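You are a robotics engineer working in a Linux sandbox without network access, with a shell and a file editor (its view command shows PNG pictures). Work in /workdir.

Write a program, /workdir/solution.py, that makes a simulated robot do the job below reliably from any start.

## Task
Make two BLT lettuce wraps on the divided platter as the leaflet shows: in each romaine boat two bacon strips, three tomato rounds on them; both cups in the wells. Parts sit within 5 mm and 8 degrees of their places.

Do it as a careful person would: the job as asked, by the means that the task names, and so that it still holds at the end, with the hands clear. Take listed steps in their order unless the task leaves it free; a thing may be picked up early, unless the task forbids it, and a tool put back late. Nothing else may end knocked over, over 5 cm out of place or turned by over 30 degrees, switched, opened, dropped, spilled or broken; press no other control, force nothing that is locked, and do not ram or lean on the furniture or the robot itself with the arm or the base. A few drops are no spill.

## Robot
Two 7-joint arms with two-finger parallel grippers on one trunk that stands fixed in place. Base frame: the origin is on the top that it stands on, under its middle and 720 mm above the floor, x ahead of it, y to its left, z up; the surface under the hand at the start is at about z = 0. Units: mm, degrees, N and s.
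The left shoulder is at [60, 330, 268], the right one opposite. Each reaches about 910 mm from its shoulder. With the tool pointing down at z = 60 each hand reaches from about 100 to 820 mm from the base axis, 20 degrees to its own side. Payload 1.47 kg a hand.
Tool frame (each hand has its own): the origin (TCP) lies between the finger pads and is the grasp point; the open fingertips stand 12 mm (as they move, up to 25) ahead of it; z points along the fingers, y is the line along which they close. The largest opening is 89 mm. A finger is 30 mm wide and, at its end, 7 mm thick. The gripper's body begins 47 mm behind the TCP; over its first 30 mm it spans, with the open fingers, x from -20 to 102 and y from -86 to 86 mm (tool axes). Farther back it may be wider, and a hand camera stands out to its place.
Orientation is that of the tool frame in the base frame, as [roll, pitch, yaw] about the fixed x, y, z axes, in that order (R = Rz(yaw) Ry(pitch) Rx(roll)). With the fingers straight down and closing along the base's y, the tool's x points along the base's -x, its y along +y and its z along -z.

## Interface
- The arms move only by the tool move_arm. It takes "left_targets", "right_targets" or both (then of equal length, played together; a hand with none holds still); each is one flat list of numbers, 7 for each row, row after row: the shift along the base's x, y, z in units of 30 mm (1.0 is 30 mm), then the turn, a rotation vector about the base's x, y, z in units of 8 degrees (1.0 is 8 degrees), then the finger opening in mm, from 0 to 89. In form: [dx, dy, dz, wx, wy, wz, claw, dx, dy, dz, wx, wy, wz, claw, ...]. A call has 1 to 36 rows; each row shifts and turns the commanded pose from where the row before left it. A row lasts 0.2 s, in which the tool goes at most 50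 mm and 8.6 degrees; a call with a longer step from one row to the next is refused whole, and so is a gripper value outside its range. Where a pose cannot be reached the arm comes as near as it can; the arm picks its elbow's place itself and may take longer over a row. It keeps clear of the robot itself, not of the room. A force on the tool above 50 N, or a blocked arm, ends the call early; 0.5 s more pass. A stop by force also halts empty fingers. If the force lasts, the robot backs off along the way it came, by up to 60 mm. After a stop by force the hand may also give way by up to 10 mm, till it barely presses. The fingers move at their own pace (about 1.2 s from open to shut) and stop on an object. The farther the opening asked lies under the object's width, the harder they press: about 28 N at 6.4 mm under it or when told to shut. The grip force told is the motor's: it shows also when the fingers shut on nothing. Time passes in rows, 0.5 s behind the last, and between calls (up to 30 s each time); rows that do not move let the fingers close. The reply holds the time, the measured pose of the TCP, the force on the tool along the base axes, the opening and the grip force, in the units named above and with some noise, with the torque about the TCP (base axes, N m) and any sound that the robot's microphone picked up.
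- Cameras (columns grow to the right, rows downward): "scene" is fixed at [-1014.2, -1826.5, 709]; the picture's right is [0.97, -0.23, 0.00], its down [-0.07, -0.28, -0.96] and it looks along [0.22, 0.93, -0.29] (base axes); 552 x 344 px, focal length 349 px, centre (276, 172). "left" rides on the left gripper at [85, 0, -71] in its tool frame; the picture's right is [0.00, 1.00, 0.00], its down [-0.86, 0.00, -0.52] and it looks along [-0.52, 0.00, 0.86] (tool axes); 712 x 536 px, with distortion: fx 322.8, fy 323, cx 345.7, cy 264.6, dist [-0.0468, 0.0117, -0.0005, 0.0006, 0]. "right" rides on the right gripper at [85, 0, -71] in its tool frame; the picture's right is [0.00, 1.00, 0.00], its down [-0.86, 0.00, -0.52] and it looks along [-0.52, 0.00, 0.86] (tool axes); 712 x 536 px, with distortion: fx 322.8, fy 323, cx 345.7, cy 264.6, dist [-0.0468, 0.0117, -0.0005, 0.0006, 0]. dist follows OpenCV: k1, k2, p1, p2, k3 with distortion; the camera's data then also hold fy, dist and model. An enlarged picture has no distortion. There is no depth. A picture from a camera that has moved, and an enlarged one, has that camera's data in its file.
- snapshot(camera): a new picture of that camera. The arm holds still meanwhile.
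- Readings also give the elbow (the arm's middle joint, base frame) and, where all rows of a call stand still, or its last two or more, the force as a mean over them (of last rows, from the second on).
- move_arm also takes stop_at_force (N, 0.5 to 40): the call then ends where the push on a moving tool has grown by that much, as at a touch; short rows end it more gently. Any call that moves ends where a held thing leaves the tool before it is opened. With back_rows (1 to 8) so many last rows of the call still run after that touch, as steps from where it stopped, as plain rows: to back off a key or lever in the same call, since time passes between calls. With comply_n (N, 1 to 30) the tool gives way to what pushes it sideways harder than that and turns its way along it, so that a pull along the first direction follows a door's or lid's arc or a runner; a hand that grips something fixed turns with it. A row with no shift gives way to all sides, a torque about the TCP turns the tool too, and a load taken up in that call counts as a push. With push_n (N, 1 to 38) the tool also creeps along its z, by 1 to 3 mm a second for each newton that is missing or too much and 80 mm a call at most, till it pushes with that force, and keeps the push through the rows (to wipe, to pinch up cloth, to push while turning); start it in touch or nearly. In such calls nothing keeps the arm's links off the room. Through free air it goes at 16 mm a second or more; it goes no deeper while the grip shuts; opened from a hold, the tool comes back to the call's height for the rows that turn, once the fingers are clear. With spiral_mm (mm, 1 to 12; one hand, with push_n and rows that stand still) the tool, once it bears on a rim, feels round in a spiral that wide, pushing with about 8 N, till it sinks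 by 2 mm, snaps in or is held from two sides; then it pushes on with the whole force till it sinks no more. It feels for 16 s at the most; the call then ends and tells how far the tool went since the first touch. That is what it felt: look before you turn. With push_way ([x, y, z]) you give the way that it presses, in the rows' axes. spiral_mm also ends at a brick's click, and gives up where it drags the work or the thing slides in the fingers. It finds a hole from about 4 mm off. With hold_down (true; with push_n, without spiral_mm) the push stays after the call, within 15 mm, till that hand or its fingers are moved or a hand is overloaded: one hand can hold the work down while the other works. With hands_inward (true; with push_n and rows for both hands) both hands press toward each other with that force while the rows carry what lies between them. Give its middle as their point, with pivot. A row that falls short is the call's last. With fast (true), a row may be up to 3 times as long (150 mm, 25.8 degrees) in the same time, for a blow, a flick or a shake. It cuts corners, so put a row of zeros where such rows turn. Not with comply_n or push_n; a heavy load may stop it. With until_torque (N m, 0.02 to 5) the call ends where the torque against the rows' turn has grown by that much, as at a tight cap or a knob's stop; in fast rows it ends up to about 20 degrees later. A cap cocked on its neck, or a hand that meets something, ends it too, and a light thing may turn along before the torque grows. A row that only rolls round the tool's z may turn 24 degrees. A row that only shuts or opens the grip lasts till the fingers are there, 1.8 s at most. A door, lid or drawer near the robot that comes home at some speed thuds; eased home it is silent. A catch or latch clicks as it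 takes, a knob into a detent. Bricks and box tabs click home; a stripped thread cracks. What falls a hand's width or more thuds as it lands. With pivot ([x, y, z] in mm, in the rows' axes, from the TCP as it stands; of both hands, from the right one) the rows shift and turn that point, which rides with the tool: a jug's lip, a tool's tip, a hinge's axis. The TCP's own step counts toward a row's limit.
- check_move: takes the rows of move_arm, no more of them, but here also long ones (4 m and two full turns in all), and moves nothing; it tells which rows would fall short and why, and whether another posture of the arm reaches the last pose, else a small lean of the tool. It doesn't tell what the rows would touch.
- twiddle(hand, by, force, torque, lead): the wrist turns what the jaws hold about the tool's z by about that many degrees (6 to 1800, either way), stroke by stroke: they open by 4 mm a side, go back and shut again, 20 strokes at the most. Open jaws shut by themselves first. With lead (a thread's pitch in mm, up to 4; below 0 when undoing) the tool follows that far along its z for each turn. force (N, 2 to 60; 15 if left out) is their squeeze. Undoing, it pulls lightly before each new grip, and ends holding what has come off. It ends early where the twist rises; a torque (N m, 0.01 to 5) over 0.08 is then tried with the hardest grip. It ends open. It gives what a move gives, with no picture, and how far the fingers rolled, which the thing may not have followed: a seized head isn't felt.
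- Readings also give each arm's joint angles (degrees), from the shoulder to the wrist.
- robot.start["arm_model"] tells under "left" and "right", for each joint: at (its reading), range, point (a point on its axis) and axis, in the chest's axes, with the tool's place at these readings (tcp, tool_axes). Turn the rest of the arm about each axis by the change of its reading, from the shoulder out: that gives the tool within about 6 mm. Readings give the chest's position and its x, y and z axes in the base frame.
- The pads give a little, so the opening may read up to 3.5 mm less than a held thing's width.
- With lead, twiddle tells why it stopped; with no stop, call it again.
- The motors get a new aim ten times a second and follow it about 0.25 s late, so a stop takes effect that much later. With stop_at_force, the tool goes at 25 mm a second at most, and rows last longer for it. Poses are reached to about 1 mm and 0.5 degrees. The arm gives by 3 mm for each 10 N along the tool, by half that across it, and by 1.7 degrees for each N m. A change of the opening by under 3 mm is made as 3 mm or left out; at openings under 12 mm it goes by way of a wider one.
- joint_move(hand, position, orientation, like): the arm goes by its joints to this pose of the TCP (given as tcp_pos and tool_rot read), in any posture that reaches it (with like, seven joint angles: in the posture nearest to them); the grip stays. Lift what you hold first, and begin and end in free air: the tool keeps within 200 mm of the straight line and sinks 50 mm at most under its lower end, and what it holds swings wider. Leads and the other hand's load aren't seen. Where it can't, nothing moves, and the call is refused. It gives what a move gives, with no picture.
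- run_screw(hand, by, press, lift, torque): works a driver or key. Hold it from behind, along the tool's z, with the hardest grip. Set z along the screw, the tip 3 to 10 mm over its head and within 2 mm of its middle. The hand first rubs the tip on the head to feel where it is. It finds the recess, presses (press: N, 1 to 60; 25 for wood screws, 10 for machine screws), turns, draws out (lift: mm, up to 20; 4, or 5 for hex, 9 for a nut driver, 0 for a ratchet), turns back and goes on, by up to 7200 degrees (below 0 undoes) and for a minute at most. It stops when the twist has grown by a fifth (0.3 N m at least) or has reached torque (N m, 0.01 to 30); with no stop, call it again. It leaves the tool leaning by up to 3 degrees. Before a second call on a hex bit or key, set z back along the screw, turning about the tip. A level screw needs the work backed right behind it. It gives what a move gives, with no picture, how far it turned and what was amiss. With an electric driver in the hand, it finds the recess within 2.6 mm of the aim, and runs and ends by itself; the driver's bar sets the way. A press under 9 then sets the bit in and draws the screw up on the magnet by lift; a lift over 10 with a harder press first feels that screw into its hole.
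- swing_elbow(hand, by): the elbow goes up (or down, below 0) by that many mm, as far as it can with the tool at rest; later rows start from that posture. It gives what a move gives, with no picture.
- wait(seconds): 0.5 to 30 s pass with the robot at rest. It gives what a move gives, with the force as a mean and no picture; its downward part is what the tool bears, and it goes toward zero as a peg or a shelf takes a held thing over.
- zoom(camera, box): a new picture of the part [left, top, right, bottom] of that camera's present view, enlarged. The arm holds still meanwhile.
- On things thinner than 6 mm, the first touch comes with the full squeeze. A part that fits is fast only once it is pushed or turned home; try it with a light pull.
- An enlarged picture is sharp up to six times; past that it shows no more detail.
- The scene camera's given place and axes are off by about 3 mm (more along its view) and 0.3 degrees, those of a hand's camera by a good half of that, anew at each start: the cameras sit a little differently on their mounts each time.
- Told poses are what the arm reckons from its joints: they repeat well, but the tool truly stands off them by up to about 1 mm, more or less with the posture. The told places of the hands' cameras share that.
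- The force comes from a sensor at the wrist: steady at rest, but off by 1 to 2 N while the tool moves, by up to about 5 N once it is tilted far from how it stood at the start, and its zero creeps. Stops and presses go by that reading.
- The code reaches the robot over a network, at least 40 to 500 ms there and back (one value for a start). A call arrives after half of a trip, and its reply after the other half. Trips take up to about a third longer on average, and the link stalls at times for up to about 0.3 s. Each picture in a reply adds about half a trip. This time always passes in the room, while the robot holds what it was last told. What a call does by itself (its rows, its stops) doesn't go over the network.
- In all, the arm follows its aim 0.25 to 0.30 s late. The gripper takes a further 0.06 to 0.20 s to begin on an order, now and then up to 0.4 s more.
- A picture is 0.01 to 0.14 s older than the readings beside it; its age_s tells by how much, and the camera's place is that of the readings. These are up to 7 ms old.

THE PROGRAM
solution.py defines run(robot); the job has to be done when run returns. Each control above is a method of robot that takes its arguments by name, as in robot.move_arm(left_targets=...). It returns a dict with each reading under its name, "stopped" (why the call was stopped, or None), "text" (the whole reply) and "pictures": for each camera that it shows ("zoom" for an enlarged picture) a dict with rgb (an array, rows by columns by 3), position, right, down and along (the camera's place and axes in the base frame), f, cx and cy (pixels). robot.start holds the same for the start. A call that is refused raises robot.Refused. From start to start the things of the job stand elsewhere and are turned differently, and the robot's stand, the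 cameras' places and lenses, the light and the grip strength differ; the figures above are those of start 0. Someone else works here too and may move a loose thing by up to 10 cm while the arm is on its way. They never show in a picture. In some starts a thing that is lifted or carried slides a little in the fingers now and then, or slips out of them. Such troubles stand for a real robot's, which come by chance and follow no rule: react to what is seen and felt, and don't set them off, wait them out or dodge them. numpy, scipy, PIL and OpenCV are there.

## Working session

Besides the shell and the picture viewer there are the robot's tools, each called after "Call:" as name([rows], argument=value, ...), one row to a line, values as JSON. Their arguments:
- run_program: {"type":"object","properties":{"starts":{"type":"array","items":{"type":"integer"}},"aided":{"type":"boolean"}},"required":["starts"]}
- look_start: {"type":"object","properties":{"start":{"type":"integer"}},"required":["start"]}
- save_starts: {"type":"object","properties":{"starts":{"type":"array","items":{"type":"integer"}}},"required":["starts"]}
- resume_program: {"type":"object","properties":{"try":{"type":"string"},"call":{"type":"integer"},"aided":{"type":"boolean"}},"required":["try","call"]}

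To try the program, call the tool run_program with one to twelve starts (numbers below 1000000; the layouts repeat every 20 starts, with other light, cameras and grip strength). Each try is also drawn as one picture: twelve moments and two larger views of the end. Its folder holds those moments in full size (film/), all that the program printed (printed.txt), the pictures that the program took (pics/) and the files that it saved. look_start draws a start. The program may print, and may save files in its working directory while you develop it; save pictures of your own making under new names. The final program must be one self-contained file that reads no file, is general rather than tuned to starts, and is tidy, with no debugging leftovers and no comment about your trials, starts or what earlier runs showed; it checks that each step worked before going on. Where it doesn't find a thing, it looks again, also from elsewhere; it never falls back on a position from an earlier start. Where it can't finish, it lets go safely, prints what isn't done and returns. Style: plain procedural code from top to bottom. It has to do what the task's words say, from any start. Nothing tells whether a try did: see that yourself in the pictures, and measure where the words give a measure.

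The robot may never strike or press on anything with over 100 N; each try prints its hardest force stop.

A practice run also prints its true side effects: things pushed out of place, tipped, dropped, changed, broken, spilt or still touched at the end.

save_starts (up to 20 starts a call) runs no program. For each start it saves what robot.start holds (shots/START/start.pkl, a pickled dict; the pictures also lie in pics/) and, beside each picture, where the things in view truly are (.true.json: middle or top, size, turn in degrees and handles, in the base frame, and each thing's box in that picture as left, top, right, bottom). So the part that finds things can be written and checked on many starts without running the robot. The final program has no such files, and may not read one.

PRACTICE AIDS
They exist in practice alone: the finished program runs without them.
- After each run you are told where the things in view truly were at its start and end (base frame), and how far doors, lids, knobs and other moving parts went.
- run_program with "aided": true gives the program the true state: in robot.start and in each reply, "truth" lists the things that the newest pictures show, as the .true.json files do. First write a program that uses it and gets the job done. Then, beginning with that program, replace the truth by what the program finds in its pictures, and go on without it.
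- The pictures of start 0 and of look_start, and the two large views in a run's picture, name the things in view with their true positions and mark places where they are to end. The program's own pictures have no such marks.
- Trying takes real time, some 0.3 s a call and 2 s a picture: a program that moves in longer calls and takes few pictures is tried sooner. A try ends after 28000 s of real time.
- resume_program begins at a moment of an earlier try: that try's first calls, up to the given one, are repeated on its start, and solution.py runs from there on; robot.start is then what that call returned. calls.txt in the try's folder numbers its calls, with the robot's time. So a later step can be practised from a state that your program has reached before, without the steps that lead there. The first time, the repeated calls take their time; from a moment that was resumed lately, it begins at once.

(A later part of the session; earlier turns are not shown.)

View /workdir/v/m.png

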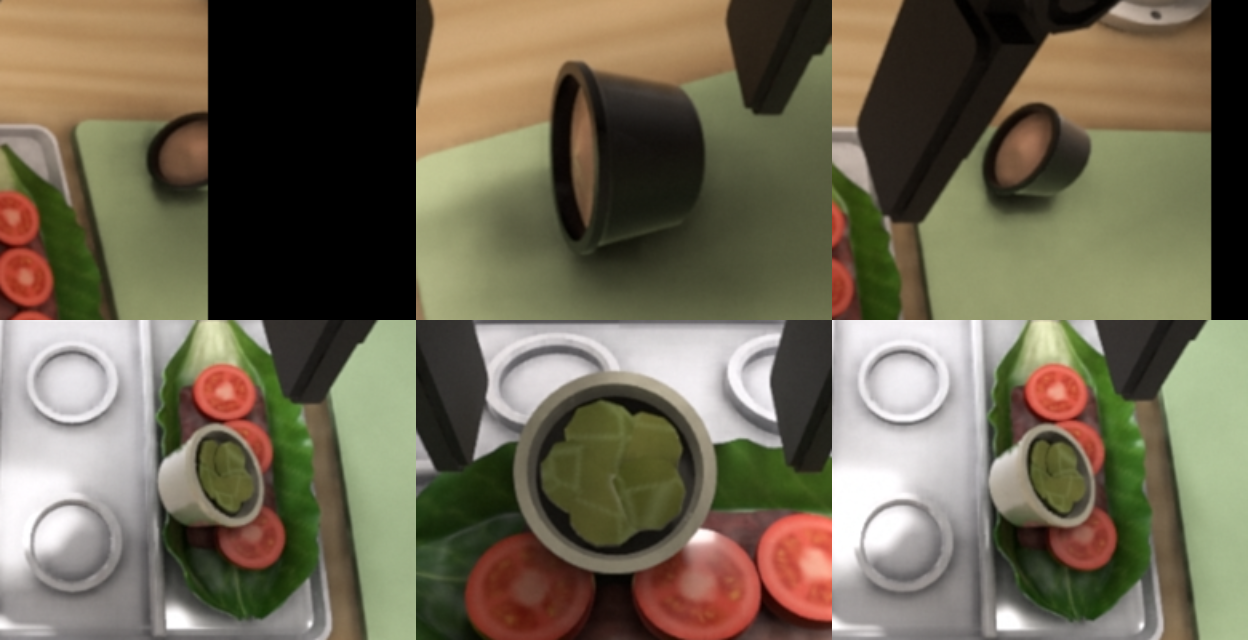

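```bash
cd /workdir && cat build.sh && wc -l vis.py act.py dev.py inj.py && cat act.py
```

```text
#!/bin/bash
cd /workdir
if [ "$1" = final ]; then cat vis.py act.py | grep -v '#dev$' > solution.py; else cat vis.py act.py dev.py $1 > solution.py; fi
python3 -m py_compile solution.py && wc -l solution.py
  362 vis.py
  860 act.py
   30 dev.py
   32 inj.py
 1284 total


# ---------------------------------------------------------------- moving

SIDE = {"left": 1, "right": -1}
FINGERS_DOWN = np.diag([-1.0, 1.0, -1.0])
CLOSE_IN = 200  # nearer to the column than this, the plain posture can't hold the tool upright
ROBOT = {}      # the robot, its last reply, each hand's ordered opening, and where a slip was felt


class Setback(Exception):
    """A step didn't work as planned."""


class NoGrip(Setback):
    """The fingers didn't get round the part."""


class LostHold(Setback):
    """The part slipped in the fingers, or out of them."""


def reading(hand, name):
    return ROBOT["reply"][f"{hand}_{name}"]


def tool(hand):
    rot = Rotation.from_euler("xyz", reading(hand, "tool_rot"), degrees=True).as_matrix()
    return np.array(reading(hand, "tcp_pos"), float), rot


def pointing_down(yaw, pitch=0.0):
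    """The tool with its camera looking toward `yaw`; a pitch makes the camera look steeper."""
    return turn([0, 0, yaw]) @ turn([0, pitch, 0]) @ FINGERS_DOWN


def yaw_of(rot):
    return heading_of(rot @ FINGERS_DOWN)


def column(hand):
    """Where the arm's own upright column stands."""
    return np.array(ROBOT["robot"].start["arm_model"][hand]["point"][0][:2], float)


def radius(hand, position):
    return np.linalg.norm(position[..., :2] - column(hand), axis=-1)


def bearing(hand, position):
    dx, dy = position[:2] - column(hand)
    return np.degrees(np.arctan2(dy, dx))


def outward(hand, position):
    return turn([0, 0, bearing(hand, position)])[:, 0]


def leaning(hand, position, rot, lean):
    """The tool leant away from the column, so that its fingers point toward it."""
    return turn(np.cross([0, 0, lean], outward(hand, position))) @ rot


def twist(hand, pose):
    """How far the wrist is rolled from the middle of its range, at which the camera faces the column."""
    return wrap(yaw_of(pose[1]) - bearing(hand, pose[0]) - 180)


def rows_to(hand, goal, step):
    """Rows straight to the goal, but round the column, rolling the wrist the way that its joint allows."""
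    pos, rot = tool(hand)
    yaw, goal_yaw = yaw_of(rot), yaw_of(goal[1])
    spin = wrap(goal_yaw - yaw)
    wrist = SIDE[hand] * reading(hand, "joint angles")[6] + spin - wrap(bearing(hand, goal[0]) - bearing(hand, pos))
    if abs(wrist) > 190 and abs(spin) > 20:
        spin -= 360 * np.sign(wrist)
    lean = turn([0, 0, -yaw]) @ rot
    tip_over = turn_of(turn([0, 0, -goal_yaw]) @ goal[1] @ lean.T)
    least = min(radius(hand, pos), radius(hand, goal[0]), CLOSE_IN + 20)
    length = np.linalg.norm(goal[0] - pos) * max(1, least / radius(hand, np.linspace(pos, goal[0])).min())
    count = int(np.ceil(max(1, length / step, np.hypot(spin, np.linalg.norm(tip_over)) / 8)))
    rows = []
    for part, point in zip(np.linspace(0, 1, count + 1)[1:], np.linspace(pos, goal[0], count + 1)[1:]):
        next_pos = point + max(0, least - radius(hand, point)) * outward(hand, point)
        next_rot = turn([0, 0, yaw + spin * part]) @ turn(tip_over * part) @ lean
        rows.append([*(next_pos - pos) / 30, *turn_of(next_rot @ rot.T) / 8, ROBOT[hand]])
        pos, rot = next_pos, next_rot
    return rows


def play(hand, rows, **options):
    """Plays the rows. Returns why they were cut short, or an empty text."""
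    for first in range(0, len(rows), 36):
        targets = [float(value) for row in rows[first:first + 36] for value in row]
        try:
            ROBOT["reply"] = ROBOT["robot"].move_arm(**{f"{hand}_targets": targets}, **options)
        except ROBOT["robot"].Refused as refusal:
            return f"the move was refused: {refusal}"
        if ROBOT["reply"]["stopped"]:
            return ROBOT["reply"]["stopped"]
    return ""


def move(hand, goal, opening=None, step=40, touch=None, within=3.0):
    """Moves to the goal. With `touch` it ends where it meets that force, and returns True then.

    A light grip can feel like a slip, so a slip is only noted here; the next picture decides.
    """
    if opening is not None:
        ROBOT[hand] = opening
    gap = np.inf
    for _ in range(12):
        stopped = play(hand, rows_to(hand, goal, step), **({"stop_at_force": touch} if touch else {}))
        if "as was asked" in stopped:
            return True
        if "left the tool" in stopped:
            ROBOT["slip"] = tool(hand)[0]
            note("slip felt", ROBOT["slip"], reading(hand, "gripper_width"), reading(hand, "finger_force"))  #dev
            continue
        if stopped:
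            raise Setback(stopped.split(";")[0])
        pos, rot = tool(hand)
        last_gap, gap = gap, max(np.linalg.norm(pos - goal[0]), np.linalg.norm(turn_of(rot @ goal[1].T)))
        if gap <= within:
            return False
        note("short", hand, pos, goal[0], reading(hand, "joint angles"))  #dev
        if gap > 0.8 * last_gap:
            break
    raise Setback("the arm fell short")


def set_fingers(hand, opening, rests=1):
    ROBOT[hand] = opening
    if play(hand, [[0, 0, 0, 0, 0, 0, opening]] * (1 + rests)):
        ROBOT["reply"] = ROBOT["robot"].wait(seconds=2)


def at_height(hand, pose, height):
    """The pose at another height; close to the column, the way up slants outward."""
    slant = np.clip(150 - radius(hand, pose[0]), 0, max(0, 0.7 * (height - 55)))
    return np.r_[pose[0][:2], height] + slant * outward(hand, pose[0]), pose[1]


def rise(hand, height, step=40):
    if tool(hand)[0][2] < height - 1:
        move(hand, at_height(hand, tool(hand), height), step=step, within=25)


def change_posture(hand, roll=0.0, wrist_over=False, lean=0.0):
    """Takes the arm's plain posture, high over the table, or the one with the wrist turned over.

    With the wrist turned over the tool comes upright close to the arm's own column.
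    """
    rise(hand, 130)
    pos, rot = tool(hand)
    direction, roll_joint = bearing(hand, pos), SIDE[hand] * roll
    like = [-SIDE[hand] * direction, -35, 0, 140, 0, 70, roll_joint]
    if wrist_over:
        way = 1 if roll_joint >= 0 else -1
        like = [like[0], 1.4 * lean - 15, 0, 130, 170 * way, -62, roll_joint - 172 * way]
    goal_rot = leaning(hand, pos, pointing_down(direction + 180 + roll), lean)
    angles = Rotation.from_matrix(goal_rot).as_euler("xyz", degrees=True)
    for reach, height in ((np.clip(radius(hand, pos), 270, 340), 250), (360, 330), (260, 330)):
        spot = np.r_[column(hand), height] + reach * outward(hand, pos)
        move(hand, (spot, pointing_down(yaw_of(rot))), within=np.inf)
        note("posture", hand, wrist_over, reading(hand, "joint angles"))  #dev
        try:
            ROBOT["reply"] = ROBOT["robot"].joint_move(hand=hand, position=spot.tolist(), orientation=angles.tolist(),
                                                       like=[float(angle) for angle in like])
            return
        except ROBOT["robot"].Refused:
            continue
    raise Setback("the arm finds no way into its other posture")


def travel(hand, goal):
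    """Takes the empty hand, open, to a pose well above the table, in the plain posture."""
    rise(hand, 110)
    if abs(reading(hand, "joint angles")[4]) > 90:
        change_posture(hand)
    move(hand, goal, opening=89, within=np.inf)
    joints = reading(hand, "joint angles")
    if max(abs(joints[2]), abs(joints[4])) > 50 or np.linalg.norm(tool(hand)[0] - goal[0]) > 15:
        change_posture(hand)
        move(hand, goal, within=np.inf)


def park(hand):
    travel(hand, (np.array([300.0, SIDE[hand] * 480, 260]), pointing_down(180)))


def look(hand):
    picture = ROBOT["robot"].snapshot(camera=hand)
    keep(picture, hand)  #dev
    return make_view(picture["pictures"][hand], hand, tool(hand), reading(hand, "gripper_width"))


def overview(hand, x, y, height=270.0):
    travel(hand, (np.array([x, y, height]), pointing_down(180, 15)))
    return look(hand)


# ---------------------------------------------------------------- the platter

# The leaflet's places in its order, as (ahead, left, up) from the platter's middle. Of one
# kind the place farthest from the hand comes first, so that nothing is carried over it later.
PLACES = {
    "boat": [(0, -96, 12), (0, 96, 12)],
    "bacon": [(3, lane + side, 4) for lane in (96, -96) for side in (14, -14)],
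    "tomato": [(ahead, lane, 10) for lane in (96, -96) for ahead in (44, 3, -38)],
    "pickle": [(52, 0, 15.5)],
    "sauce": [(-52, 0, 15.5)],
}
PLATTER = {}  # its pose as each hand measures it
PLACED = {}   # for each filled place, as a pair of kind and position: the part's pose on the platter


def open_places(kind):
    return [place for place in PLACES[kind] if (kind, place) not in PLACED]


def placed_parts(platter):
    return [(kind, compose(platter, pose)) for (kind, _), pose in PLACED.items()]


def find_platter(hand):
    for x in (370, 300, 440):
        for y in (60, -80, 200, 340):
            view = overview(hand, x, SIDE[hand] * y)
            for rough in search("platter", view)[:3]:
                pose, quality = fit("platter", rough, [without(view, placed_parts(rough))], [10, 10, 3, 0.5, 0.5, 5])
                note("platter", pose, quality)  #dev
                if quality > 0.9:
                    return level([*pose[0][:2], 7], heading_of(pose[1]))
    raise Setback("the platter isn't to be seen")


def calibrate(hand, pose):
    """Finds the camera's true mount and its colour cast from three views of the empty platter."""
    for _ in range(3):
        views = []
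        for roll in (-100, 0, 100):
            rot = pointing_down(bearing(hand, pose[0]) + 180 + roll, 12)
            travel(hand, (np.r_[pose[0][:2] + 10 * rot[:2, 0], 190], rot))
            views.append(look(hand))
        pose, quality = fit("platter", pose, views, [20, 20, 0.1, 0.05, 0.05, 5], with_mount=True)
        note("calibrated", hand, pose, quality, MOUNT[hand])  #dev
        if quality > 0.8:
            break
        MOUNT[hand] = np.zeros(6)
        pose = find_platter(hand)
    else:
        raise Setback("the views of the platter don't agree")
    floor = carried(pose, [(a, b, -1) for a in range(-90, 91, 10) for b in (-120, -100, -80, 80, 100, 120)])
    colours = np.vstack([sample(view["log"], project(view, floor)[None])[0] for view in views])
    seen = np.hstack([sample(view["free"], project(view, floor)[None])[0] for view in views]) > 0.9
    colours = colours[seen & (colours.max(axis=1) < np.log(252))]
    if len(colours) > 20:
        CAST[hand] = np.median(colours - colours[:, 1:2], axis=0)
    PLATTER[hand] = pose


def follow_platter(hand, view, cover=(), least=2.5):
    """Whether a picture shows the platter where it was; a small slide of over `least` is taken up."""
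    pose, quality = fit("platter", PLATTER[hand], [without(view, [*cover, *placed_parts(PLATTER[hand])])],
                        [3, 3, 0.1, 0.05, 0.05, 1.5])
    slid = np.linalg.norm(carried(pose, SHAPE["platter"]) - carried(PLATTER[hand], SHAPE["platter"]), axis=1).max()
    note("follow %.2f %.2f" % (quality, slid), pose[0] - PLATTER[hand][0])  #dev
    if quality > 0.85 and slid > least:
        PLATTER[hand] = pose
    return quality > 0.55


def platter_view(hand):
    """A picture of the whole platter, which is sought anew if it has been moved."""
    view = overview(hand, PLATTER[hand][0][0] + 40, PLATTER[hand][0][1], 220.0)
    if not follow_platter(hand, view):
        PLATTER["left"] = PLATTER["right"] = find_platter(hand)
        view = overview(hand, PLATTER[hand][0][0] + 40, PLATTER[hand][0][1], 220.0)
    return view


def leaflet_overlap(hand, points):
    """How deep points reach into the room that is left free for the leaflet, leaning behind the platter."""
    a, b, z = ((points - PLATTER[hand][0]) @ PLATTER[hand][1]).T
    return max(0.0, np.minimum(a - 155 - 0.65 * z, 340 - abs(b)).max())


def on_platter(hand, position, margin=10):
    a, b, _ = PLATTER[hand][1].T @ (position - PLATTER[hand][0]).T
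    return (abs(a) < 113 + margin) & (abs(b) < 147 + margin)


def look_of(hand, kind, pose):
    """The outline to fit: of a tomato round in a boat, on the bacon, only the top face stands out."""
    a, b, _ = relative(PLATTER[hand], pose)[0]
    return "topping" if kind == "tomato" and abs(a) < 75 and abs(abs(b) - 96) < 40 else kind


# ---------------------------------------------------------------- picking up

LONG = ("boat", "bacon")
FLAT = ("bacon", "tomato")
CUPS = ("pickle", "sauce")
HALF_HEIGHT = {"boat": 13, "bacon": 2, "tomato": 4, "pickle": 16.5, "sauce": 16.5}
# The openings to come down with, to grip and to let go; the food takes only about a millimetre's squeeze.
OPEN = {"boat": 89, "bacon": 36, "tomato": 49, "pickle": 70, "sauce": 70}
SHUT = {"boat": 76.5, "bacon": 26, "tomato": 37.6, "pickle": 52, "sauce": 52}
LET_GO = {"boat": 89, "bacon": 31, "tomato": 44, "pickle": 64, "sauce": 64}
# The least force that a grip must show, and the step by which it gets tighter until it does.
LEAST_GRIP = {"boat": 2.5, "bacon": 0.5, "tomato": 0.2, "pickle": 3, "sauce": 3}
TIGHTER = 0.9
DENTING = 7  # the force from which soft food keeps a dent
HAND_CORNERS = np.array([(x, y, z) for x in (-20, 115) for y in (-86, 86) for z in (-47, -90)])
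IN_HAND_DOUBT = [1.0, 0.5, 3, 1.5, 6, 1.5]  # a held part may slide or sag between the pads


def grip_point(kind, pose):
    """Where the TCP is to be: a boat is held toward its stem, where it fits the fingers, a cup by its rim."""
    if kind == "boat":
        return carried(pose, [-55, 0, 7]) + [0, 0, 7]
    if kind in FLAT:
        return pose[0] + [0, 0, tip_ahead(SHUT[kind]) - HALF_HEIGHT[kind] + 0.5]
    return carried(pose, [0, 0, 15]) + [0, 0, 9]


def run_up(kind, pose):
    """From the grip to where the fingers come down: round a boat they do so nearer to its narrow stem."""
    return pose[1][:, 0] * (-22 if kind == "boat" else 0)


def is_close_in(hand, kind, pose):
    point = grip_point(kind, pose)
    return min(radius(hand, point), radius(hand, point + run_up(kind, pose))) < CLOSE_IN


def loose_parts(hand, kind, view):
    """The parts of that kind in a picture that aren't in their places yet, with how well each shows."""
    found = []
    placed = [pose for other_kind, pose in placed_parts(PLATTER[hand]) if other_kind == kind]
    for rough in search(kind, view, placed):
        guesses = [rough]
        if kind in CUPS:  # a cup may stand aslant on a board's edge
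            guesses += [(rough[0] - turn(tip)[:, 2] * [16, 16, 0], turn(tip)) for tip in ring(20, 0, 4)]
        fits = [fit(look_of(hand, kind, rough), guess, [view], [10, 10, 2, 8, 8, 8], reaches=(12, 6, 3, 2))
                for guess in guesses]
        pose, quality = max(fits, key=lambda result: result[1] - tilt_of(result[0][1]) / 200)
< truncated lines 358-569 >
...ried(pose, SHAPE[kind] + 4 * np.sign(SHAPE[kind]) * [1, 1, 0]))
    clear = 1 - clutter * sample(elsewhere, uv)
    grip_offset = grip_point(kind, pose)[:2] - pose[0][:2]
    depth = depth_inside(kind, heading_of(pose[1]), margin=26)
    fingers = (depth < 0) & (depth > -22)
    if kind in LONG:
        cells = CELL * (np.moveaxis(np.indices(depth.shape), 0, 2) - len(depth) // 2)
        fingers &= abs((cells - grip_offset - run_up(kind, pose)[:2] / 2) @ pose[1][:2, 0]) < 28
    cost = 2000 * (2 - mean_under(clear, depth > -8) - mean_under(clear, fingers))
    cost += np.linalg.norm(grid - pose[0][:2], axis=2)
    reach = radius(hand, grid + grip_offset) - np.linalg.norm(run_up(kind, pose))
    return grid, uv, cost, reach, 1 - mean_under(clear, depth > 0)


def free_spot(hand, kind, pose, view):
    """A bare spot near a part, on a board if there is one, where the plain posture reaches well."""
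    grid, uv, cost, reach, _ = spot_costs(hand, kind, pose, view)
    cost += 120 * mean_under(sample(colour_map(view, "wood"), uv), depth_inside(kind, heading_of(pose[1])) > -14)
    points = np.c_[grid.reshape(-1, 2), np.zeros(cost.size)]
    cost[(reach < CLOSE_IN + 15) | on_platter(hand, points, 40).reshape(cost.shape)] = np.inf
    note("spot", grid[np.unravel_index(cost.argmin(), cost.shape)], cost.min())  #dev
    return level([*grid[np.unravel_index(cost.argmin(), cost.shape)], 8 + HALF_HEIGHT[kind]], heading_of(pose[1]))


def way_to_room(hand, kind, pose, view):
    """The shift that takes a part, over few edges, to where the fingers have room beside it."""
    grid, _, cost, reach, under = spot_costs(hand, kind, pose, view)
    shifts = grid - pose[0][:2]
    lengths = np.linalg.norm(shifts, axis=2)
    for part in np.linspace(0.05, 1, 20):
        cost += 0.7 * lengths * sample(under, (pose[0][:2] + part * shifts - grid[0, 0])[..., ::-1] / CELL)
    cost[(reach < 140) | (lengths < (20 if kind == "boat" else 8))] = np.inf
    note("room", shifts[np.unravel_index(cost.argmin(), cost.shape)], cost.min())  #dev
    return shifts[np.unravel_index(cost.argmin(), cost.shape)]


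def move_out(hand, kind, held, spot):
    """Lays the held part flat on a spot, from where it can be taken anew."""
    yaw = yaw_of(tool(hand)[1])
    if kind not in LONG:
        yaw += wrap(bearing(hand, spot[0]) - bearing(hand, tool(hand)[0]))
    goal = tool_pose_for(kind, held, spot, yaw)
    carry(hand, kind, held, goal)
    held, _ = measure_held(hand, kind, held, IN_HAND_DOUBT)
    if not move(hand, raised(goal, 8), step=4, touch=3):
        move(hand, raised(goal, -12), step=1, touch=2)
    let_go(hand, kind)


def set_down(hand, kind, held, aim):
    """Brings the held part to `aim`, a pose on the platter, and lets it go there."""
    def goal(above=0.0):
        pose = tool_pose_for(kind, held, compose(PLATTER[hand], aim), heading_of(PLATTER[hand][1]) + 180)
        # Food is let go just above its bed, so that the fingers stay off the boat's sloping walls.
        tips = 22.5 if kind == "bacon" else 17
        return raised(pose, above + max(0, tips - lowest_tip(pose, SHUT[kind])))

    if kind == "boat" and np.linalg.norm(goal()[0] - tool(hand)[0]) < 30:
        move(hand, raised(tool(hand), 10), step=5)
    else:
        # The last stretch comes in from the side, so that it doesn't pass over the part's neighbours.
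        aside = 0 if kind in CUPS else 70 * SIDE[hand]
        carry(hand, kind, held, (goal()[0] + PLATTER[hand][1][:, 1] * aside, goal()[1]))
        held, view = measure_held(hand, kind, held, IN_HAND_DOUBT)
        follow_platter(hand, view, [(kind, compose(tool(hand), held))], least=6)
        move(hand, (np.r_[goal()[0][:2], tool(hand)[0][2]], goal()[1]), step=25)
    move(hand, goal(12), step=10)
    held, _ = measure_held(hand, kind, held, IN_HAND_DOUBT)
    move(hand, goal(8), step=4)
    move(hand, goal(0 if kind in FLAT else -1.5), step=1.3, touch=2.5)
    note("down", bool(ROBOT["reply"]["stopped"]), tool(hand)[0] - goal()[0], reading(hand, "force"), reading(hand, "joint angles"))  #dev
    let_go(hand, kind)


def drag(hand, over, top, change):
    """From a pose over a flat part, rests the shut fingertips on its top and draws it along.

    Returns whether they stayed on it to the end.
    """
    move(hand, at_height(hand, over, with_tips_at(over, 0, top + 45)[0][2]), opening=0, step=30, within=12)
    set_fingers(hand, 0, rests=2)
    unloaded = reading(hand, "force")[2]
    move(hand, with_tips_at(over, 0, top + 15), step=15, within=5)
    stayed = (move(hand, with_tips_at(over, 0, top + 5), step=3, touch=2)
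              or move(hand, with_tips_at(over, 0, top - 12), step=1, touch=2))
    if stayed:
        note("DRAG", change, lowest_tip(tool(hand), 0), unloaded, reading(hand, "force"), reading(hand, "joint angles"))  #dev
        start = tool(hand)
        rows = rows_to(hand, shifted(start, change), 1.5)
        play(hand, rows, push_n=float(max(1, 2 + unloaded)), push_way=[0, 0, -1])
        note("dragged", lowest_tip(tool(hand), 0), reading(hand, "force"))  #dev
        stayed = tool(hand)[0][2] > start[0][2] - 4
    rise(hand, 90, step=10)
    return stayed


def slide(hand, kind, pose, aim):
    """Draws a flat part from one pose on the platter to another."""
    over = compose(PLATTER[hand], pose)[0], pointing_down(heading_of(PLATTER[hand][1]) + 180)
    shift = 1.1 * PLATTER[hand][1] @ (aim[0] - pose[0]) * [1, 1, 0]  # the part lags a little
    drag(hand, over, over[0][2] + HALF_HEIGHT[kind], np.r_[shift, 0, 0, -turned_by(kind, pose[1])])


def make_room(hand, kind, pose, view):
    """Draws a part away from what hinders the fingers; a boat is drawn by its floor."""
    yaw = choose_yaw(hand, kind, pose, view, [])
    pose = come_over(hand, kind, pose, yaw, [view])
    shift = way_to_room(hand, kind, pose, view)
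    if radius(hand, pose[0][:2] + shift) < CLOSE_IN and not is_close_in(hand, kind, pose):
        change_posture(hand, twist(hand, tool(hand)), wrist_over=True)
    top = pose[0][2] + (-10 if kind == "boat" else HALF_HEIGHT[kind])
    drag(hand, (pose[0], pointing_down(yaw)), top, np.r_[shift, 0, 0, 0, 0])


def draw_out(hand, pose, view):
    """Draws a tomato round away from the column, where it lies too close for the fingers to get beside it."""
    lean, away, distance = 25, outward(hand, pose[0]), radius(hand, pose[0])
    change_posture(hand, wrist_over=True, lean=lean)
    rot = leaning(hand, pose[0], pointing_down(bearing(hand, pose[0]) + 180), lean)
    move(hand, (np.r_[pose[0][:2], 110] + 60 * away, rot), opening=OPEN["tomato"], within=25)
    measure_again(hand, "tomato", pose, [view])
    # The fingertips' low corner goes on its middle; on its outer half if it hangs over an edge or is out of reach.
    low_corner = pose[0] + away * max(10 if tilt_of(pose[1]) > 8 else 0, 117 - distance)
    over = low_corner - rot @ [15, 0, tip_ahead(0)], rot
    if not drag(hand, over, carried(pose, SHAPE["tomato"])[:, 2].max(), np.r_[away * (160 - distance), 0, 0, 0]):
        raise Setback("the fingertips slid off the tomato")


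def clear_hand(hand, kind):
    """After a setback: lays down what the hand may still hold, and lifts the hand."""
    if 0 < ROBOT[hand] < LET_GO[kind]:
        move(hand, with_tips_at(tool(hand), ROBOT[hand], 0), step=1.5, touch=2, within=np.inf)
        let_go(hand, kind)
    rise(hand, 110, step=15)


# ---------------------------------------------------------------- checking

def aim_for(kind, place):
    """Where to set a part: at its place, in line with its boat, and just clear of its neighbours."""
    aim = np.array(place, float)
    if kind == "boat":  # it comes to rest a little short of where it is held
        return level(aim + [1.2, 0, 0])
    if kind in CUPS:
        return level(aim)
    for (other_kind, other_place), pose in PLACED.items():
        apart = np.subtract(place, other_place)
        if other_kind == "boat" and abs(apart[1]) < 30:
            aim[:2] += (carried(pose, apart) - place)[:2] / 2 + (apart[:2] - [3, 0]) * [0.03, 0.06]
    axis, gap = (1, 29.3) if kind == "bacon" else (0, 41.7)
    for (other_kind, _), pose in PLACED.items():
        apart = aim - pose[0]
        if other_kind == kind and np.linalg.norm(apart[:2]) < gap:
            aim[axis] += np.sign(apart[axis]) * min(gap - abs(apart[axis]), 2)
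    return level(aim)


def pose_on_platter(hand, kind, guess, view):
    """The pose on the platter of a part near `guess`; None if the picture doesn't show it there."""
    pose = compose(PLATTER[hand], guess)
    pose, quality = fit(look_of(hand, kind, pose), pose, [view], [5, 5, 0.5, 3, 3, 5])
    near = min(PLACES[kind], key=lambda place: np.linalg.norm(guess[0] - place))  #dev
    note("placed", kind, near, relative(PLATTER[hand], pose)[0] - near, heading_of(relative(PLATTER[hand], pose)[1]), tilt_of(pose[1]), quality, off=(kind, pose), true_place=near)  #dev
    return relative(PLATTER[hand], pose) if quality > 0.65 else None


def measure_placed(hand, kind, guess):
    """The same, from close by and from up to three sides."""
    for ahead, aside in ((15, 0), (-25, -40), (40, 40)):
        spot = carried(PLATTER[hand], [guess[0][0] / 2 + ahead, 0.8 * guess[0][1] + aside, 150])
        rise(hand, 90)
        move(hand, (spot, pointing_down(heading_of(PLATTER[hand][1]) + 180, 10)), opening=89, within=20)
        view = look(hand)
        if not follow_platter(hand, view, [(kind, compose(PLATTER[hand], guess))]):
            continue
        pose = pose_on_platter(hand, kind, guess, view)
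        if pose is not None:
            return pose
    return None


def sits_well(kind, place, pose, slack=0.0):
    """Whether a part is safely within the task's limits, and leaves its neighbours their room."""
    if pose is None:
        return False
    most_off, most_turned = (3.3, 3.5) if kind == "boat" else (3.7, 6)
    room = {"bacon": 26.2, "tomato": 38.8}.get(kind, 0)
    others = [PLACED.get((kind, other), level(other))[0] for other in PLACES[kind] if other != place]
    return (np.linalg.norm(pose[0][:2] - place[:2]) < most_off + slack and tilt_of(pose[1]) < 7
            and abs(turned_by(kind, pose[1])) < most_turned + slack
            and all(np.linalg.norm((pose[0] - other)[:2]) > room - slack for other in others))


def settle(hand, kind, place, guess):
    """Measures the part at a place and slides a flat one home. Returns whether it sits well then."""
    for slides_left in range(3 if kind in FLAT else 0, -1, -1):
        pose = measure_placed(hand, kind, guess)
        if sits_well(kind, place, pose):
            PLACED[kind, place] = pose
            return True
        if pose is None or not slides_left:
            return False
        guess = aim_for(kind, place)
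        slide(hand, kind, pose, guess)


def check_platter(hand):
    """Measures the placed parts anew, and reopens the places of those that have shifted."""
    view = platter_view(hand)
    bacon_covered = any(kind == "tomato" for kind, _ in PLACED)
    for (kind, place), guess in list(PLACED.items()):
        if kind == "bacon" and bacon_covered:
            continue
        if not sits_well(kind, place, pose_on_platter(hand, kind, guess, view), 0.8) \
                and not sits_well(kind, place, measure_placed(hand, kind, guess), 0.8):
            print(f"a {kind} has left its place")
            del PLACED[kind, place]


# ---------------------------------------------------------------- the job

def place_one(hand, kind, pose, view, tried, setbacks):
    """Takes a part to an open place, or one step toward it."""
    position, rot = relative(PLATTER[hand], pose)
    places = open_places(kind) if kind in FLAT else open_places(kind)[:1]
    place = min(places, key=lambda place: np.linalg.norm(position[:2] - place[:2]))
    if np.linalg.norm(position[:2] - place[:2]) > 25 or abs(turned_by(kind, rot)) > 20:
        place = places[0]
    elif settle(hand, kind, place, level([*position[:2], place[2]], turned_by(kind, rot))):
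        return
    if kind == "tomato" and radius(hand, pose[0]) < 130 and len(tried) % 3 < 2:
        tried.append(bearing(hand, pose[0]))
        draw_out(hand, pose, view)
        return
    if kind not in CUPS and setbacks[-2:] == [NoGrip, NoGrip]:
        setbacks.append(Setback)
        make_room(hand, kind, pose, view)
        return
    held = pick_up(hand, kind, pose, view, tried, setbacks.count(LostHold))
    aslant = kind not in LONG and tilt_of(tool(hand)[1] @ held[1]) > (25 if on_platter(hand, pose[0]) else 10)
    if is_close_in(hand, kind, pose) or aslant:
        move_out(hand, kind, held, free_spot(hand, kind, pose, view))
        return
    aim = aim_for(kind, place)
    set_down(hand, kind, held, aim)
    if not settle(hand, kind, place, aim):
        raise Setback(f"the {kind} doesn't sit in its place")


def fill_place(hand, kind):
    """Fills one more place of that kind. Returns whether that went without a setback."""
    count, last_at, tried, setbacks = len(PLACED), None, [], []
    for _ in range(14):
        pose, view = find_part(hand, kind, last_at, bool(setbacks))
        if pose is None:
            raise Setback(f"no more {kind} is to be seen")
        ROBOT["slip"] = None
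        try:
            place_one(hand, kind, pose, view, tried, setbacks)
            last_at, tried = tool(hand)[0], []
        except Setback as setback:
            print(f"{kind}: {setback}")
            last_at = tool(hand)[0] if ROBOT["slip"] is None else ROBOT["slip"]
            setbacks.append(type(setback))
            clear_hand(hand, kind)
        if len(PLACED) > count:
            return not setbacks
    raise Setback(f"too many setbacks with the {kind}")


def make_wraps():
    """Does what is left of the job; the left hand serves the boats and cups, the right one the fillings."""
    if len(PLATTER) < 2:
        park("left")
        calibrate("right", find_platter("right"))
        park("right")
        calibrate("left", PLATTER["right"])
    for _ in range(2 * sum(map(len, PLACES.values()))):
        kind = next((kind for kind in PLACES if open_places(kind)), None)
        if kind is None:
            return
        hand, idle_hand = ("right", "left") if kind in FLAT else ("left", "right")
        park(idle_hand)
        if not fill_place(hand, kind) or not open_places(kind):
            check_platter(hand)


def run(robot):
    ROBOT.update(robot=robot, reply=robot.start, left=89, right=89, slip=None)
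    for _ in range(2):
        try:
            make_wraps()
            break
        except Setback as setback:
            print(f"breaking off: {setback}")
            for hand in SIDE:
                set_fingers(hand, 89)
                play(hand, rows_to(hand, at_height(hand, tool(hand), 270), 20))
    for kind in PLACES:
        if open_places(kind):
            print(f"not done: {len(open_places(kind))} of {len(PLACES[kind])} places for {kind}")
    final()  #dev
```

```bash
cd /workdir && cat vis.py
```

```text
"""Two BLT lettuce wraps on the divided platter, as the leaflet shows.

Each hand camera is first calibrated on the empty platter. Then boats, bacon,
tomatoes and cups go to their places in turn: find the part by its colour, fit
its outline, grip it gently, measure it in the hand, set it down, measure it again.

Lengths are in mm, angles in degrees, forces in N. A pose is a pair (position,
rotation matrix). A part's own x runs along its length, a boat's from stem to tip.
"""
import cv2
import numpy as np
from scipy.optimize import least_squares
from scipy.spatial.transform import Rotation


# ---------------------------------------------------------------- geometry

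def turn(vector):
    return Rotation.from_rotvec(np.radians(vector)).as_matrix()


def turn_of(rot):
    return np.degrees(Rotation.from_matrix(rot).as_rotvec())


def wrap(angle):
    return (angle + 180) % 360 - 180


def heading_of(rot):
    return np.degrees(np.arctan2(rot[1, 0] - rot[0, 1], rot[0, 0] + rot[1, 1]))


def tilt_of(rot):
    return np.degrees(np.arccos(min(1.0, abs(rot[2, 2]))))


def level(position, heading=0.0):
    return np.array(position, float), turn([0, 0, heading])


def compose(outer, inner):
    return outer[0] + outer[1] @ inner[0], outer[1] @ inner[1]


def relative(frame, pose):
    return frame[1].T @ (pose[0] - frame[0]), frame[1].T @ pose[1]


def shifted(pose, change):
    return pose[0] + change[:3], turn(change[3:6]) @ pose[1]


def raised(pose, by):
    return pose[0] + [0, 0, by], pose[1]


def carried(pose, points):
    return np.asarray(points, float) @ pose[1].T + pose[0]


def ring(radius, z, count=40):
    angle = np.linspace(0, 2 * np.pi, count, endpoint=False)
    return np.c_[radius * np.cos(angle), radius * np.sin(angle), np.full(count, float(z))]


def slab(length, width, corner, heights):
    arc = ring(corner, 0, 24) @ turn([0, 0, 7.5]).T
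    arc[:, :2] += np.sign(arc[:, :2]) * [length / 2 - corner, width / 2 - corner]
    return np.vstack([arc + [0, 0, z] for z in heights])


# ---------------------------------------------------------------- the things

BOAT_SIDE = np.array([(-97.5, 10.3, -3), (-55, 37, 6), (-30, 41.5, 9.5), (0, 43.8, 11.5), (30, 44.3, 11),
                      (55, 42.8, 11), (70, 39.2, 10.5), (85, 25.7, 9), (98, 9.7, 4),
                      (-96, 10, -13), (-50, 24, -13), (0, 28, -13), (50, 26, -13), (75, 12, -13)])

# Points along the edge that the cameras see best: for the cups that is the inside of the rim,
# and for a "topping", a tomato round that lies on bacon, it is the bright top face.
SHAPE = {
    "platter": slab(226, 294, 15, [6]),
    "boat": np.vstack([BOAT_SIDE, BOAT_SIDE * [1, -1, 1]]),
    "bacon": slab(106.5, 25.4, 7, [-1.3, 1]),
    "tomato": np.vstack([ring(19, -4), ring(19.9, 0.8), ring(19.3, 4)]),
    "topping": ring(19.5, 4),
    "pickle": ring(24, 16.4),
    "sauce": np.vstack([ring(24.1, 15), ring(24.4, 8.6)]),
}
# How ragged that edge is (mm), and how far outside it the colour seems to end (pixels).
RAGGED = {"platter": 0.4, "boat": 1.0, "bacon": 0.6, "tomato": 0.35, "topping": 0.35, "pickle": 0.35, "sauce": 0.35}
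HALO = {"platter": 1.4, "boat": -0.3, "bacon": 0.4, "tomato": 0.1, "topping": 0, "pickle": -0.3, "sauce": 0.35}
# For the search: colour map, usual height of the middle, headings to try, the bands
# inside and outside the outline that are compared, and the least contrast between them.
TEMPLATE = {
    "platter": ("platter", 7, range(-88, 90, 4), (2, 8), (2, 8), 0.2),
    "boat": ("boat", 21, range(0, 180, 9), (4, 22), (3, 10), 0.4),
    "bacon": ("meat", 15, range(0, 180, 9), (2, 14), (2, 6), 0.35),
    "tomato": ("flesh", 12, [0], (3, 20), (2, 6), 0.3),
    "pickle": ("olive", 22, [0], (7, 24), (0, 6), 0.3),
    "sauce": ("sauce", 23, [0], (7, 24), (-1.5, 3.5), 0.3),
}


# ---------------------------------------------------------------- cameras

MOUNT = {"left": np.zeros(6), "right": np.zeros(6)}  # true mount less the told one
CAST = {"left": np.zeros(3), "right": np.zeros(3)}   # colour cast, as log ratios
CELL = 2.0                                           # mm per cell of a plan view


def tip_ahead(opening):
    """How far the fingertips stand ahead of the TCP."""
    return np.sqrt(55 ** 2 - (opening / 2 - 8.985) ** 2) - 30.04


def in_camera(view, points):
    mount = MOUNT[view["hand"]]
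    return ((points - view["camera"][0]) @ view["camera"][1] - mount[:3]) @ turn(mount[3:])


def project(view, points):
    q = in_camera(view, points)
    x, y = np.clip(q[:, :2] / np.maximum(q[:, 2:], 5), -1.8, 1.8).T
    k1, k2, p1, p2, k3 = view["dist"]
    r2 = x * x + y * y
    gain = 1 + r2 * (k1 + r2 * (k2 + r2 * k3))
    u = x * gain + 2 * p1 * x * y + p2 * (r2 + 2 * x * x)
    v = y * gain + 2 * p2 * x * y + p1 * (r2 + 2 * y * y)
    return np.c_[view["f"] * u + view["cx"], view["fy"] * v + view["cy"]] - 0.5


def blank_out(image, view, points):
    cv2.fillConvexPoly(image, cv2.convexHull(np.round(project(view, points)).astype(np.int32)), 0)


def make_view(picture, hand, tool_pose, opening):
    """A picture with its camera, and the mask of what the gripper doesn't hide."""
    axes = np.array([picture[name] for name in ("right", "down", "along")], float).T
    view = dict(picture, hand=hand, camera=(np.array(picture["position"], float), axes), maps={})
    view["log"] = np.log(cv2.GaussianBlur(picture["rgb"].astype(np.float32), (0, 0), 0.8) + 6)
    free = np.ones(picture["rgb"].shape[:2], np.uint8)
    tip, half = tip_ahead(opening), opening / 2
    finger = [(half - 0.5, tip + 0.5), (half + 9, tip + 0.5), (half + 15, tip - 38), (half - 0.5, tip - 45)]
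    link = [(half - 0.5, tip - 38), (half + 14, tip - 41), (half + 27, tip - 56), (8, -75), (66, -75)]
    for side in (-1, 1):
        for part in (finger, link):
            blank_out(free, view, carried(tool_pose, [(x, side * y, z) for x in (-16, 16) for y, z in part]))
    free[-48:] = 0
    view["free"] = cv2.erode(free, np.ones((5, 5), np.uint8), borderValue=0).astype(np.float32)
    return view


def without(view, things):
    """The view with what these things, pairs of kind and pose, hide taken out of sight."""
    free = view["free"].copy()
    for kind, pose in things:
        body = SHAPE[kind] + 4 * np.sign(SHAPE[kind]) * [1, 1, 0]
        blank_out(free, view, carried(pose, np.vstack([body, body * [0.8, 0.8, -1]])))
    return dict(view, free=free)


def sample(image, uv):
    uv = uv.astype(np.float32)
    return cv2.remap(image, uv[..., 0], uv[..., 1], cv2.INTER_LINEAR)


def ramp(value, low, high):
    return np.clip((value - low) / (high - low), 0, 1)


def colour_map(view, name):
    """A picture that is high where the colour is that of the named thing."""
    if name not in view["maps"]:
        r, g, b = np.moveaxis(view["log"] - CAST[view["hand"]].astype(np.float32), 2, 0)
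        red = r - g - np.maximum(g - b, 0) / 2
        if name == "platter":
            image = 1.5 * ramp(b - r, -0.9, 0.3)
        elif name == "boat":
            image = ramp(np.minimum(g - r + (g - b) / 2, 4 * (g - r)), 0.25, 1.1)
        elif name == "bacon":
            image = ramp(red, 0.0, 0.45)
        elif name == "meat":
            image = ramp(r - g - abs(g - b - 0.05), 0.1, 0.3) * ramp(r - b, 1.0, 0.75)
        elif name == "tomato":
            image = 1.3 * ramp(red, 0.0, 0.8)
        elif name == "topping":
            image = r + (r - g) / 4
        elif name == "flesh":
            image = ramp(np.minimum(r - b, 1.4 * (r - g)), 0.5, 0.85)
        elif name == "pickle":
            image = -b / 1.5
        elif name == "olive":
            image = ramp(g - b, 0.35, 0.55) * ramp(abs(r - g), 0.25, 0.12)
        elif name == "sauce":
            image = 0.75 * (r - 3.5) * ramp(r - b, -0.1, 0.15) * ramp(np.maximum(r - g, g - b), 0.55, 0.3)
        elif name == "green":
            image = g - r
        else:  # wood
            image = ramp(r - g, 0.04, 0.08)
        view["maps"][name] = image.astype(np.float32)
    return view["maps"][name]


def plan_view(view, height):
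    """A grid on a level plane under the camera, its pixels, and where it is in good sight."""
    camera = view["camera"][0]
    reach = 1.3 * (camera[2] - height)
    xs = np.arange(max(60, camera[0] - reach), camera[0] + reach / 2, CELL)
    ys = np.arange(camera[1] - reach, camera[1] + reach, CELL)
    grid = np.stack(np.meshgrid(xs, ys, indexing="ij"), -1)
    uv = project(view, np.c_[grid.reshape(-1, 2), np.full(grid.size // 2, height)]).reshape(grid.shape)
    steep = np.linalg.norm(grid - camera[:2], axis=2) < reach
    return grid, uv, (sample(view["free"], uv) * steep).astype(np.float32)


def depth_inside(kind, heading, margin=16):
    """A plan of the thing: for each cell, how deep it lies inside the outline."""
    half = int((np.linalg.norm(SHAPE[kind][:, :2], axis=1).max() + margin) / CELL)
    corners = (SHAPE[kind] @ turn([0, 0, heading]).T)[:, 1::-1] / CELL + half
    body = np.zeros((2 * half + 1, 2 * half + 1), np.uint8)
    cv2.fillConvexPoly(body, cv2.convexHull(np.round(corners * 16).astype(np.int32)), 1, shift=4)
    return CELL * (cv2.distanceTransform(body, cv2.DIST_L2, 5) - cv2.distanceTransform(1 - body, cv2.DIST_L2, 5))


def mean_under(image, mask):
    kernel = (mask / mask.sum()).astype(np.float32)
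    return cv2.filter2D(image.astype(np.float32), -1, kernel, borderType=cv2.BORDER_CONSTANT)


def clutter_plan(view, height):
    """A plan that is 0 on bare, plain surfaces and 1 on things, edges and what is out of sight."""
    grid, uv, free = plan_view(view, height)
    slopes = np.gradient(cv2.GaussianBlur(sample(view["log"], uv), (0, 0), 0.7), CELL, axis=(0, 1))
    clutter = ramp(np.hypot(*slopes).max(axis=2), 0.025, 0.06)
    for name in ("boat", "meat", "flesh", "olive"):
        clutter = np.maximum(clutter, ramp(sample(colour_map(view, name), uv), 0.3, 0.7))
    return grid, uv, np.maximum(clutter, 1 - free).astype(np.float32)


# ---------------------------------------------------------------- finding and measuring

def stem_first(view, pose):
    """Turns a boat's rough pose round if its pale stem lies at the wrong end."""
    points = np.array([(x, y, -10) for x in range(45, 85, 4) for y in (-8, -5, 5, 8)])
    green = []
    for end in (1, -1):
        uv = project(view, carried(pose, points * [end, 1, 1]))[None]
        values = sample(colour_map(view, "green"), uv)[sample(view["free"], uv) > 0.9]
        green.append(np.median(values) if len(values) > 8 else 0.18)
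    if green[0] < green[1]:
        pose = pose[0], turn([0, 0, 180]) @ pose[1]
    return compose(pose, level([-5, 0, 0]))


def search(kind, view, ignored=()):
    """Rough poses of the things of that kind in one picture, best first."""
    name, height, headings, inner, outer, least = TEMPLATE[kind]
    colour = colour_map(view, name).copy()
    for pose in ignored:
        blank_out(colour, view, carried(pose, SHAPE[kind] * [1.05, 1.12, 1]))
    grid, uv, free = plan_view(view, height + SHAPE[kind][:, 2].max())
    image = sample(colour, uv) * free
    best, best_heading = np.zeros(free.shape), np.zeros(free.shape)
    for heading in headings:
        depth = depth_inside(kind, heading)
        if kind == "boat":
            depth = (depth + depth[::-1, ::-1]) / 2
        means = []
        for band in ((depth > inner[0]) & (depth <= inner[1]), (-depth > outer[0]) & (-depth <= outer[1])):
            share = mean_under(free, band)
            means.append(np.where(share > 0.6, mean_under(image, band) / np.maximum(share, 0.6), np.nan))
        contrast = np.nan_to_num(means[0] - means[1])
        best_heading[contrast > best] = heading
        best = np.maximum(best, contrast)
    found = []
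    while best.max() > least and len(found) < 14:
        cell = np.unravel_index(best.argmax(), best.shape)
        pose = level([*grid[cell], height], best_heading[cell])
        found.append(stem_first(view, pose) if kind == "boat" else pose)
        local = (grid - grid[cell]) @ pose[1][:2, :2]
        best[np.all(abs(local) < 1.7 * SHAPE[kind][:, :2].max(axis=0), axis=2)] = 0
    return found


def outline(view, kind, pose, count):
    """Points along a thing's outline, in its own frame, and the outward directions in the picture."""
    q = in_camera(view, carried(pose, SHAPE[kind]))
    shape, flat = SHAPE[kind], (q[:, :2] / np.maximum(q[:, 2:], 5)).astype(np.float32)
    if kind == "sauce":  # it shows through the cup's mouth: of the two rings, the inner point counts
        spread = np.linalg.norm(flat - flat.mean(axis=0), axis=1)
        inner = spread <= np.roll(spread, len(shape) // 2)
        shape, flat = shape[inner], flat[inner]
    corners = shape[cv2.convexHull(flat, returnPoints=False)[:, 0]]
    corners = np.vstack([corners, corners[:1]])
    run = np.r_[0, np.cumsum(np.linalg.norm(np.diff(corners[:, :2], axis=0), axis=1) + 1e-3)]
    at = (np.arange(count) + 0.5) * run[-1] / count
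    before, points, after = [np.column_stack([np.interp((at + d) % run[-1], run, c) for c in corners.T])
                             for d in (-1.5, 0, 1.5)]
    along = project(view, carried(pose, after)) - project(view, carried(pose, before))
    return points, along[:, ::-1] * [1, -1] / (np.linalg.norm(along, axis=1, keepdims=True) + 1e-6)


def find_edges(view, kind, pose, reach, halo):
    """Looks up to `reach` mm to both sides of the outline for where the thing's colour ends."""
    points, outward = outline(view, kind, pose, 120 if kind in ("platter", "boat", "bacon") else 72)
    scale = view["f"] / np.maximum(in_camera(view, carried(pose, points))[:, 2], 50)
    uv = project(view, carried(pose, points)) + outward * halo
    span = np.maximum(reach * scale, 2.5)[:, None]
    steps = np.arange(-int(2 * span.max()) - 5, int(2 * span.max()) + 6) / 2
    where = uv[:, None] + outward[:, None] * steps[None, :, None]
    profile, free = sample(colour_map(view, kind), where), sample(view["free"], where) > 0.99
    steps, free = steps[3:-3], free[:, :-6] & free[:, 6:]
    drop = free * (profile[:, :-6] + profile[:, 1:-5] - profile[:, 5:-1] - profile[:, 6:]) / 2
    peak = (drop >= np.roll(drop, 1, 1)) & (drop >= np.roll(drop, -1, 1)) & (abs(steps) < span)
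    peak &= np.roll(free, 1, 1) & np.roll(free, -1, 1)
    best = np.argmax(drop * peak * (1 - 0.5 * (steps / span) ** 2), axis=1).clip(1, len(steps) - 2)
    rows = np.arange(len(points))
    before, top, after = drop[rows, best - 1], drop[rows, best], drop[rows, best + 1]
    offset = steps[best] + 0.25 * ((before - after) / np.minimum(before - 2 * top + after, -1e-4)).clip(-1, 1)
    weight = ramp(top, 0.05, 0.2) * peak[rows, best]
    seen = free[:, len(steps) // 2]
    return dict(view=view, points=points[seen], outward=outward[seen], scale=scale[seen],
                uv=(uv + outward * offset[:, None])[seen], weight=weight[seen])


def misses(all_edges, pose, halo):
    """How far, in mm, the edges found lie outside the outline."""
    return np.concatenate([
        (np.sum((e["uv"] - project(e["view"], carried(pose, e["points"]))) * e["outward"], axis=1) - halo) / e["scale"]
        for e in all_edges])


def fit(kind, pose, views, doubt, reaches=(8, 4, 2.5, 2), with_mount=False):
    """Refines a pose by the thing's outline; `doubt` is how far each of its six numbers may be off.

    With `with_mount` the camera's mount is fitted too. Returns the pose and the
    share of the outline in sight that met an edge.
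    """
    doubt = np.r_[doubt, 1.2, [2, 2, 2, 0.2, 0.2, 0.2] if with_mount else []]
    change = np.zeros(len(doubt))

    def halo(change):
        return HALO[kind] + np.clip(change[6], -1.6, 1.6)

    def off(change):
        if with_mount:
            MOUNT[views[0]["hand"]] = change[7:]
        return misses(edges, shifted(pose, change), halo(change))

    def errors(change):
        scaled = off(change) / max(RAGGED[kind], reach / 5)
        return np.r_[np.sign(scaled) * np.sqrt(np.log1p(scaled ** 2)) * weight / 2, change / doubt]

    for reach in reaches:
        edges = [find_edges(view, kind, shifted(pose, change), reach, halo(change)) for view in views]
        weight = np.concatenate([e["weight"] for e in edges])
        if len(weight) < 15:
            return pose, 0.0
        change = least_squares(errors, change, x_scale=doubt, max_nfev=8).x
    good = (abs(off(change)) < 2 * RAGGED[kind] + 0.3) & (weight > 0.3)
    return shifted(pose, change), float(good.mean())
```

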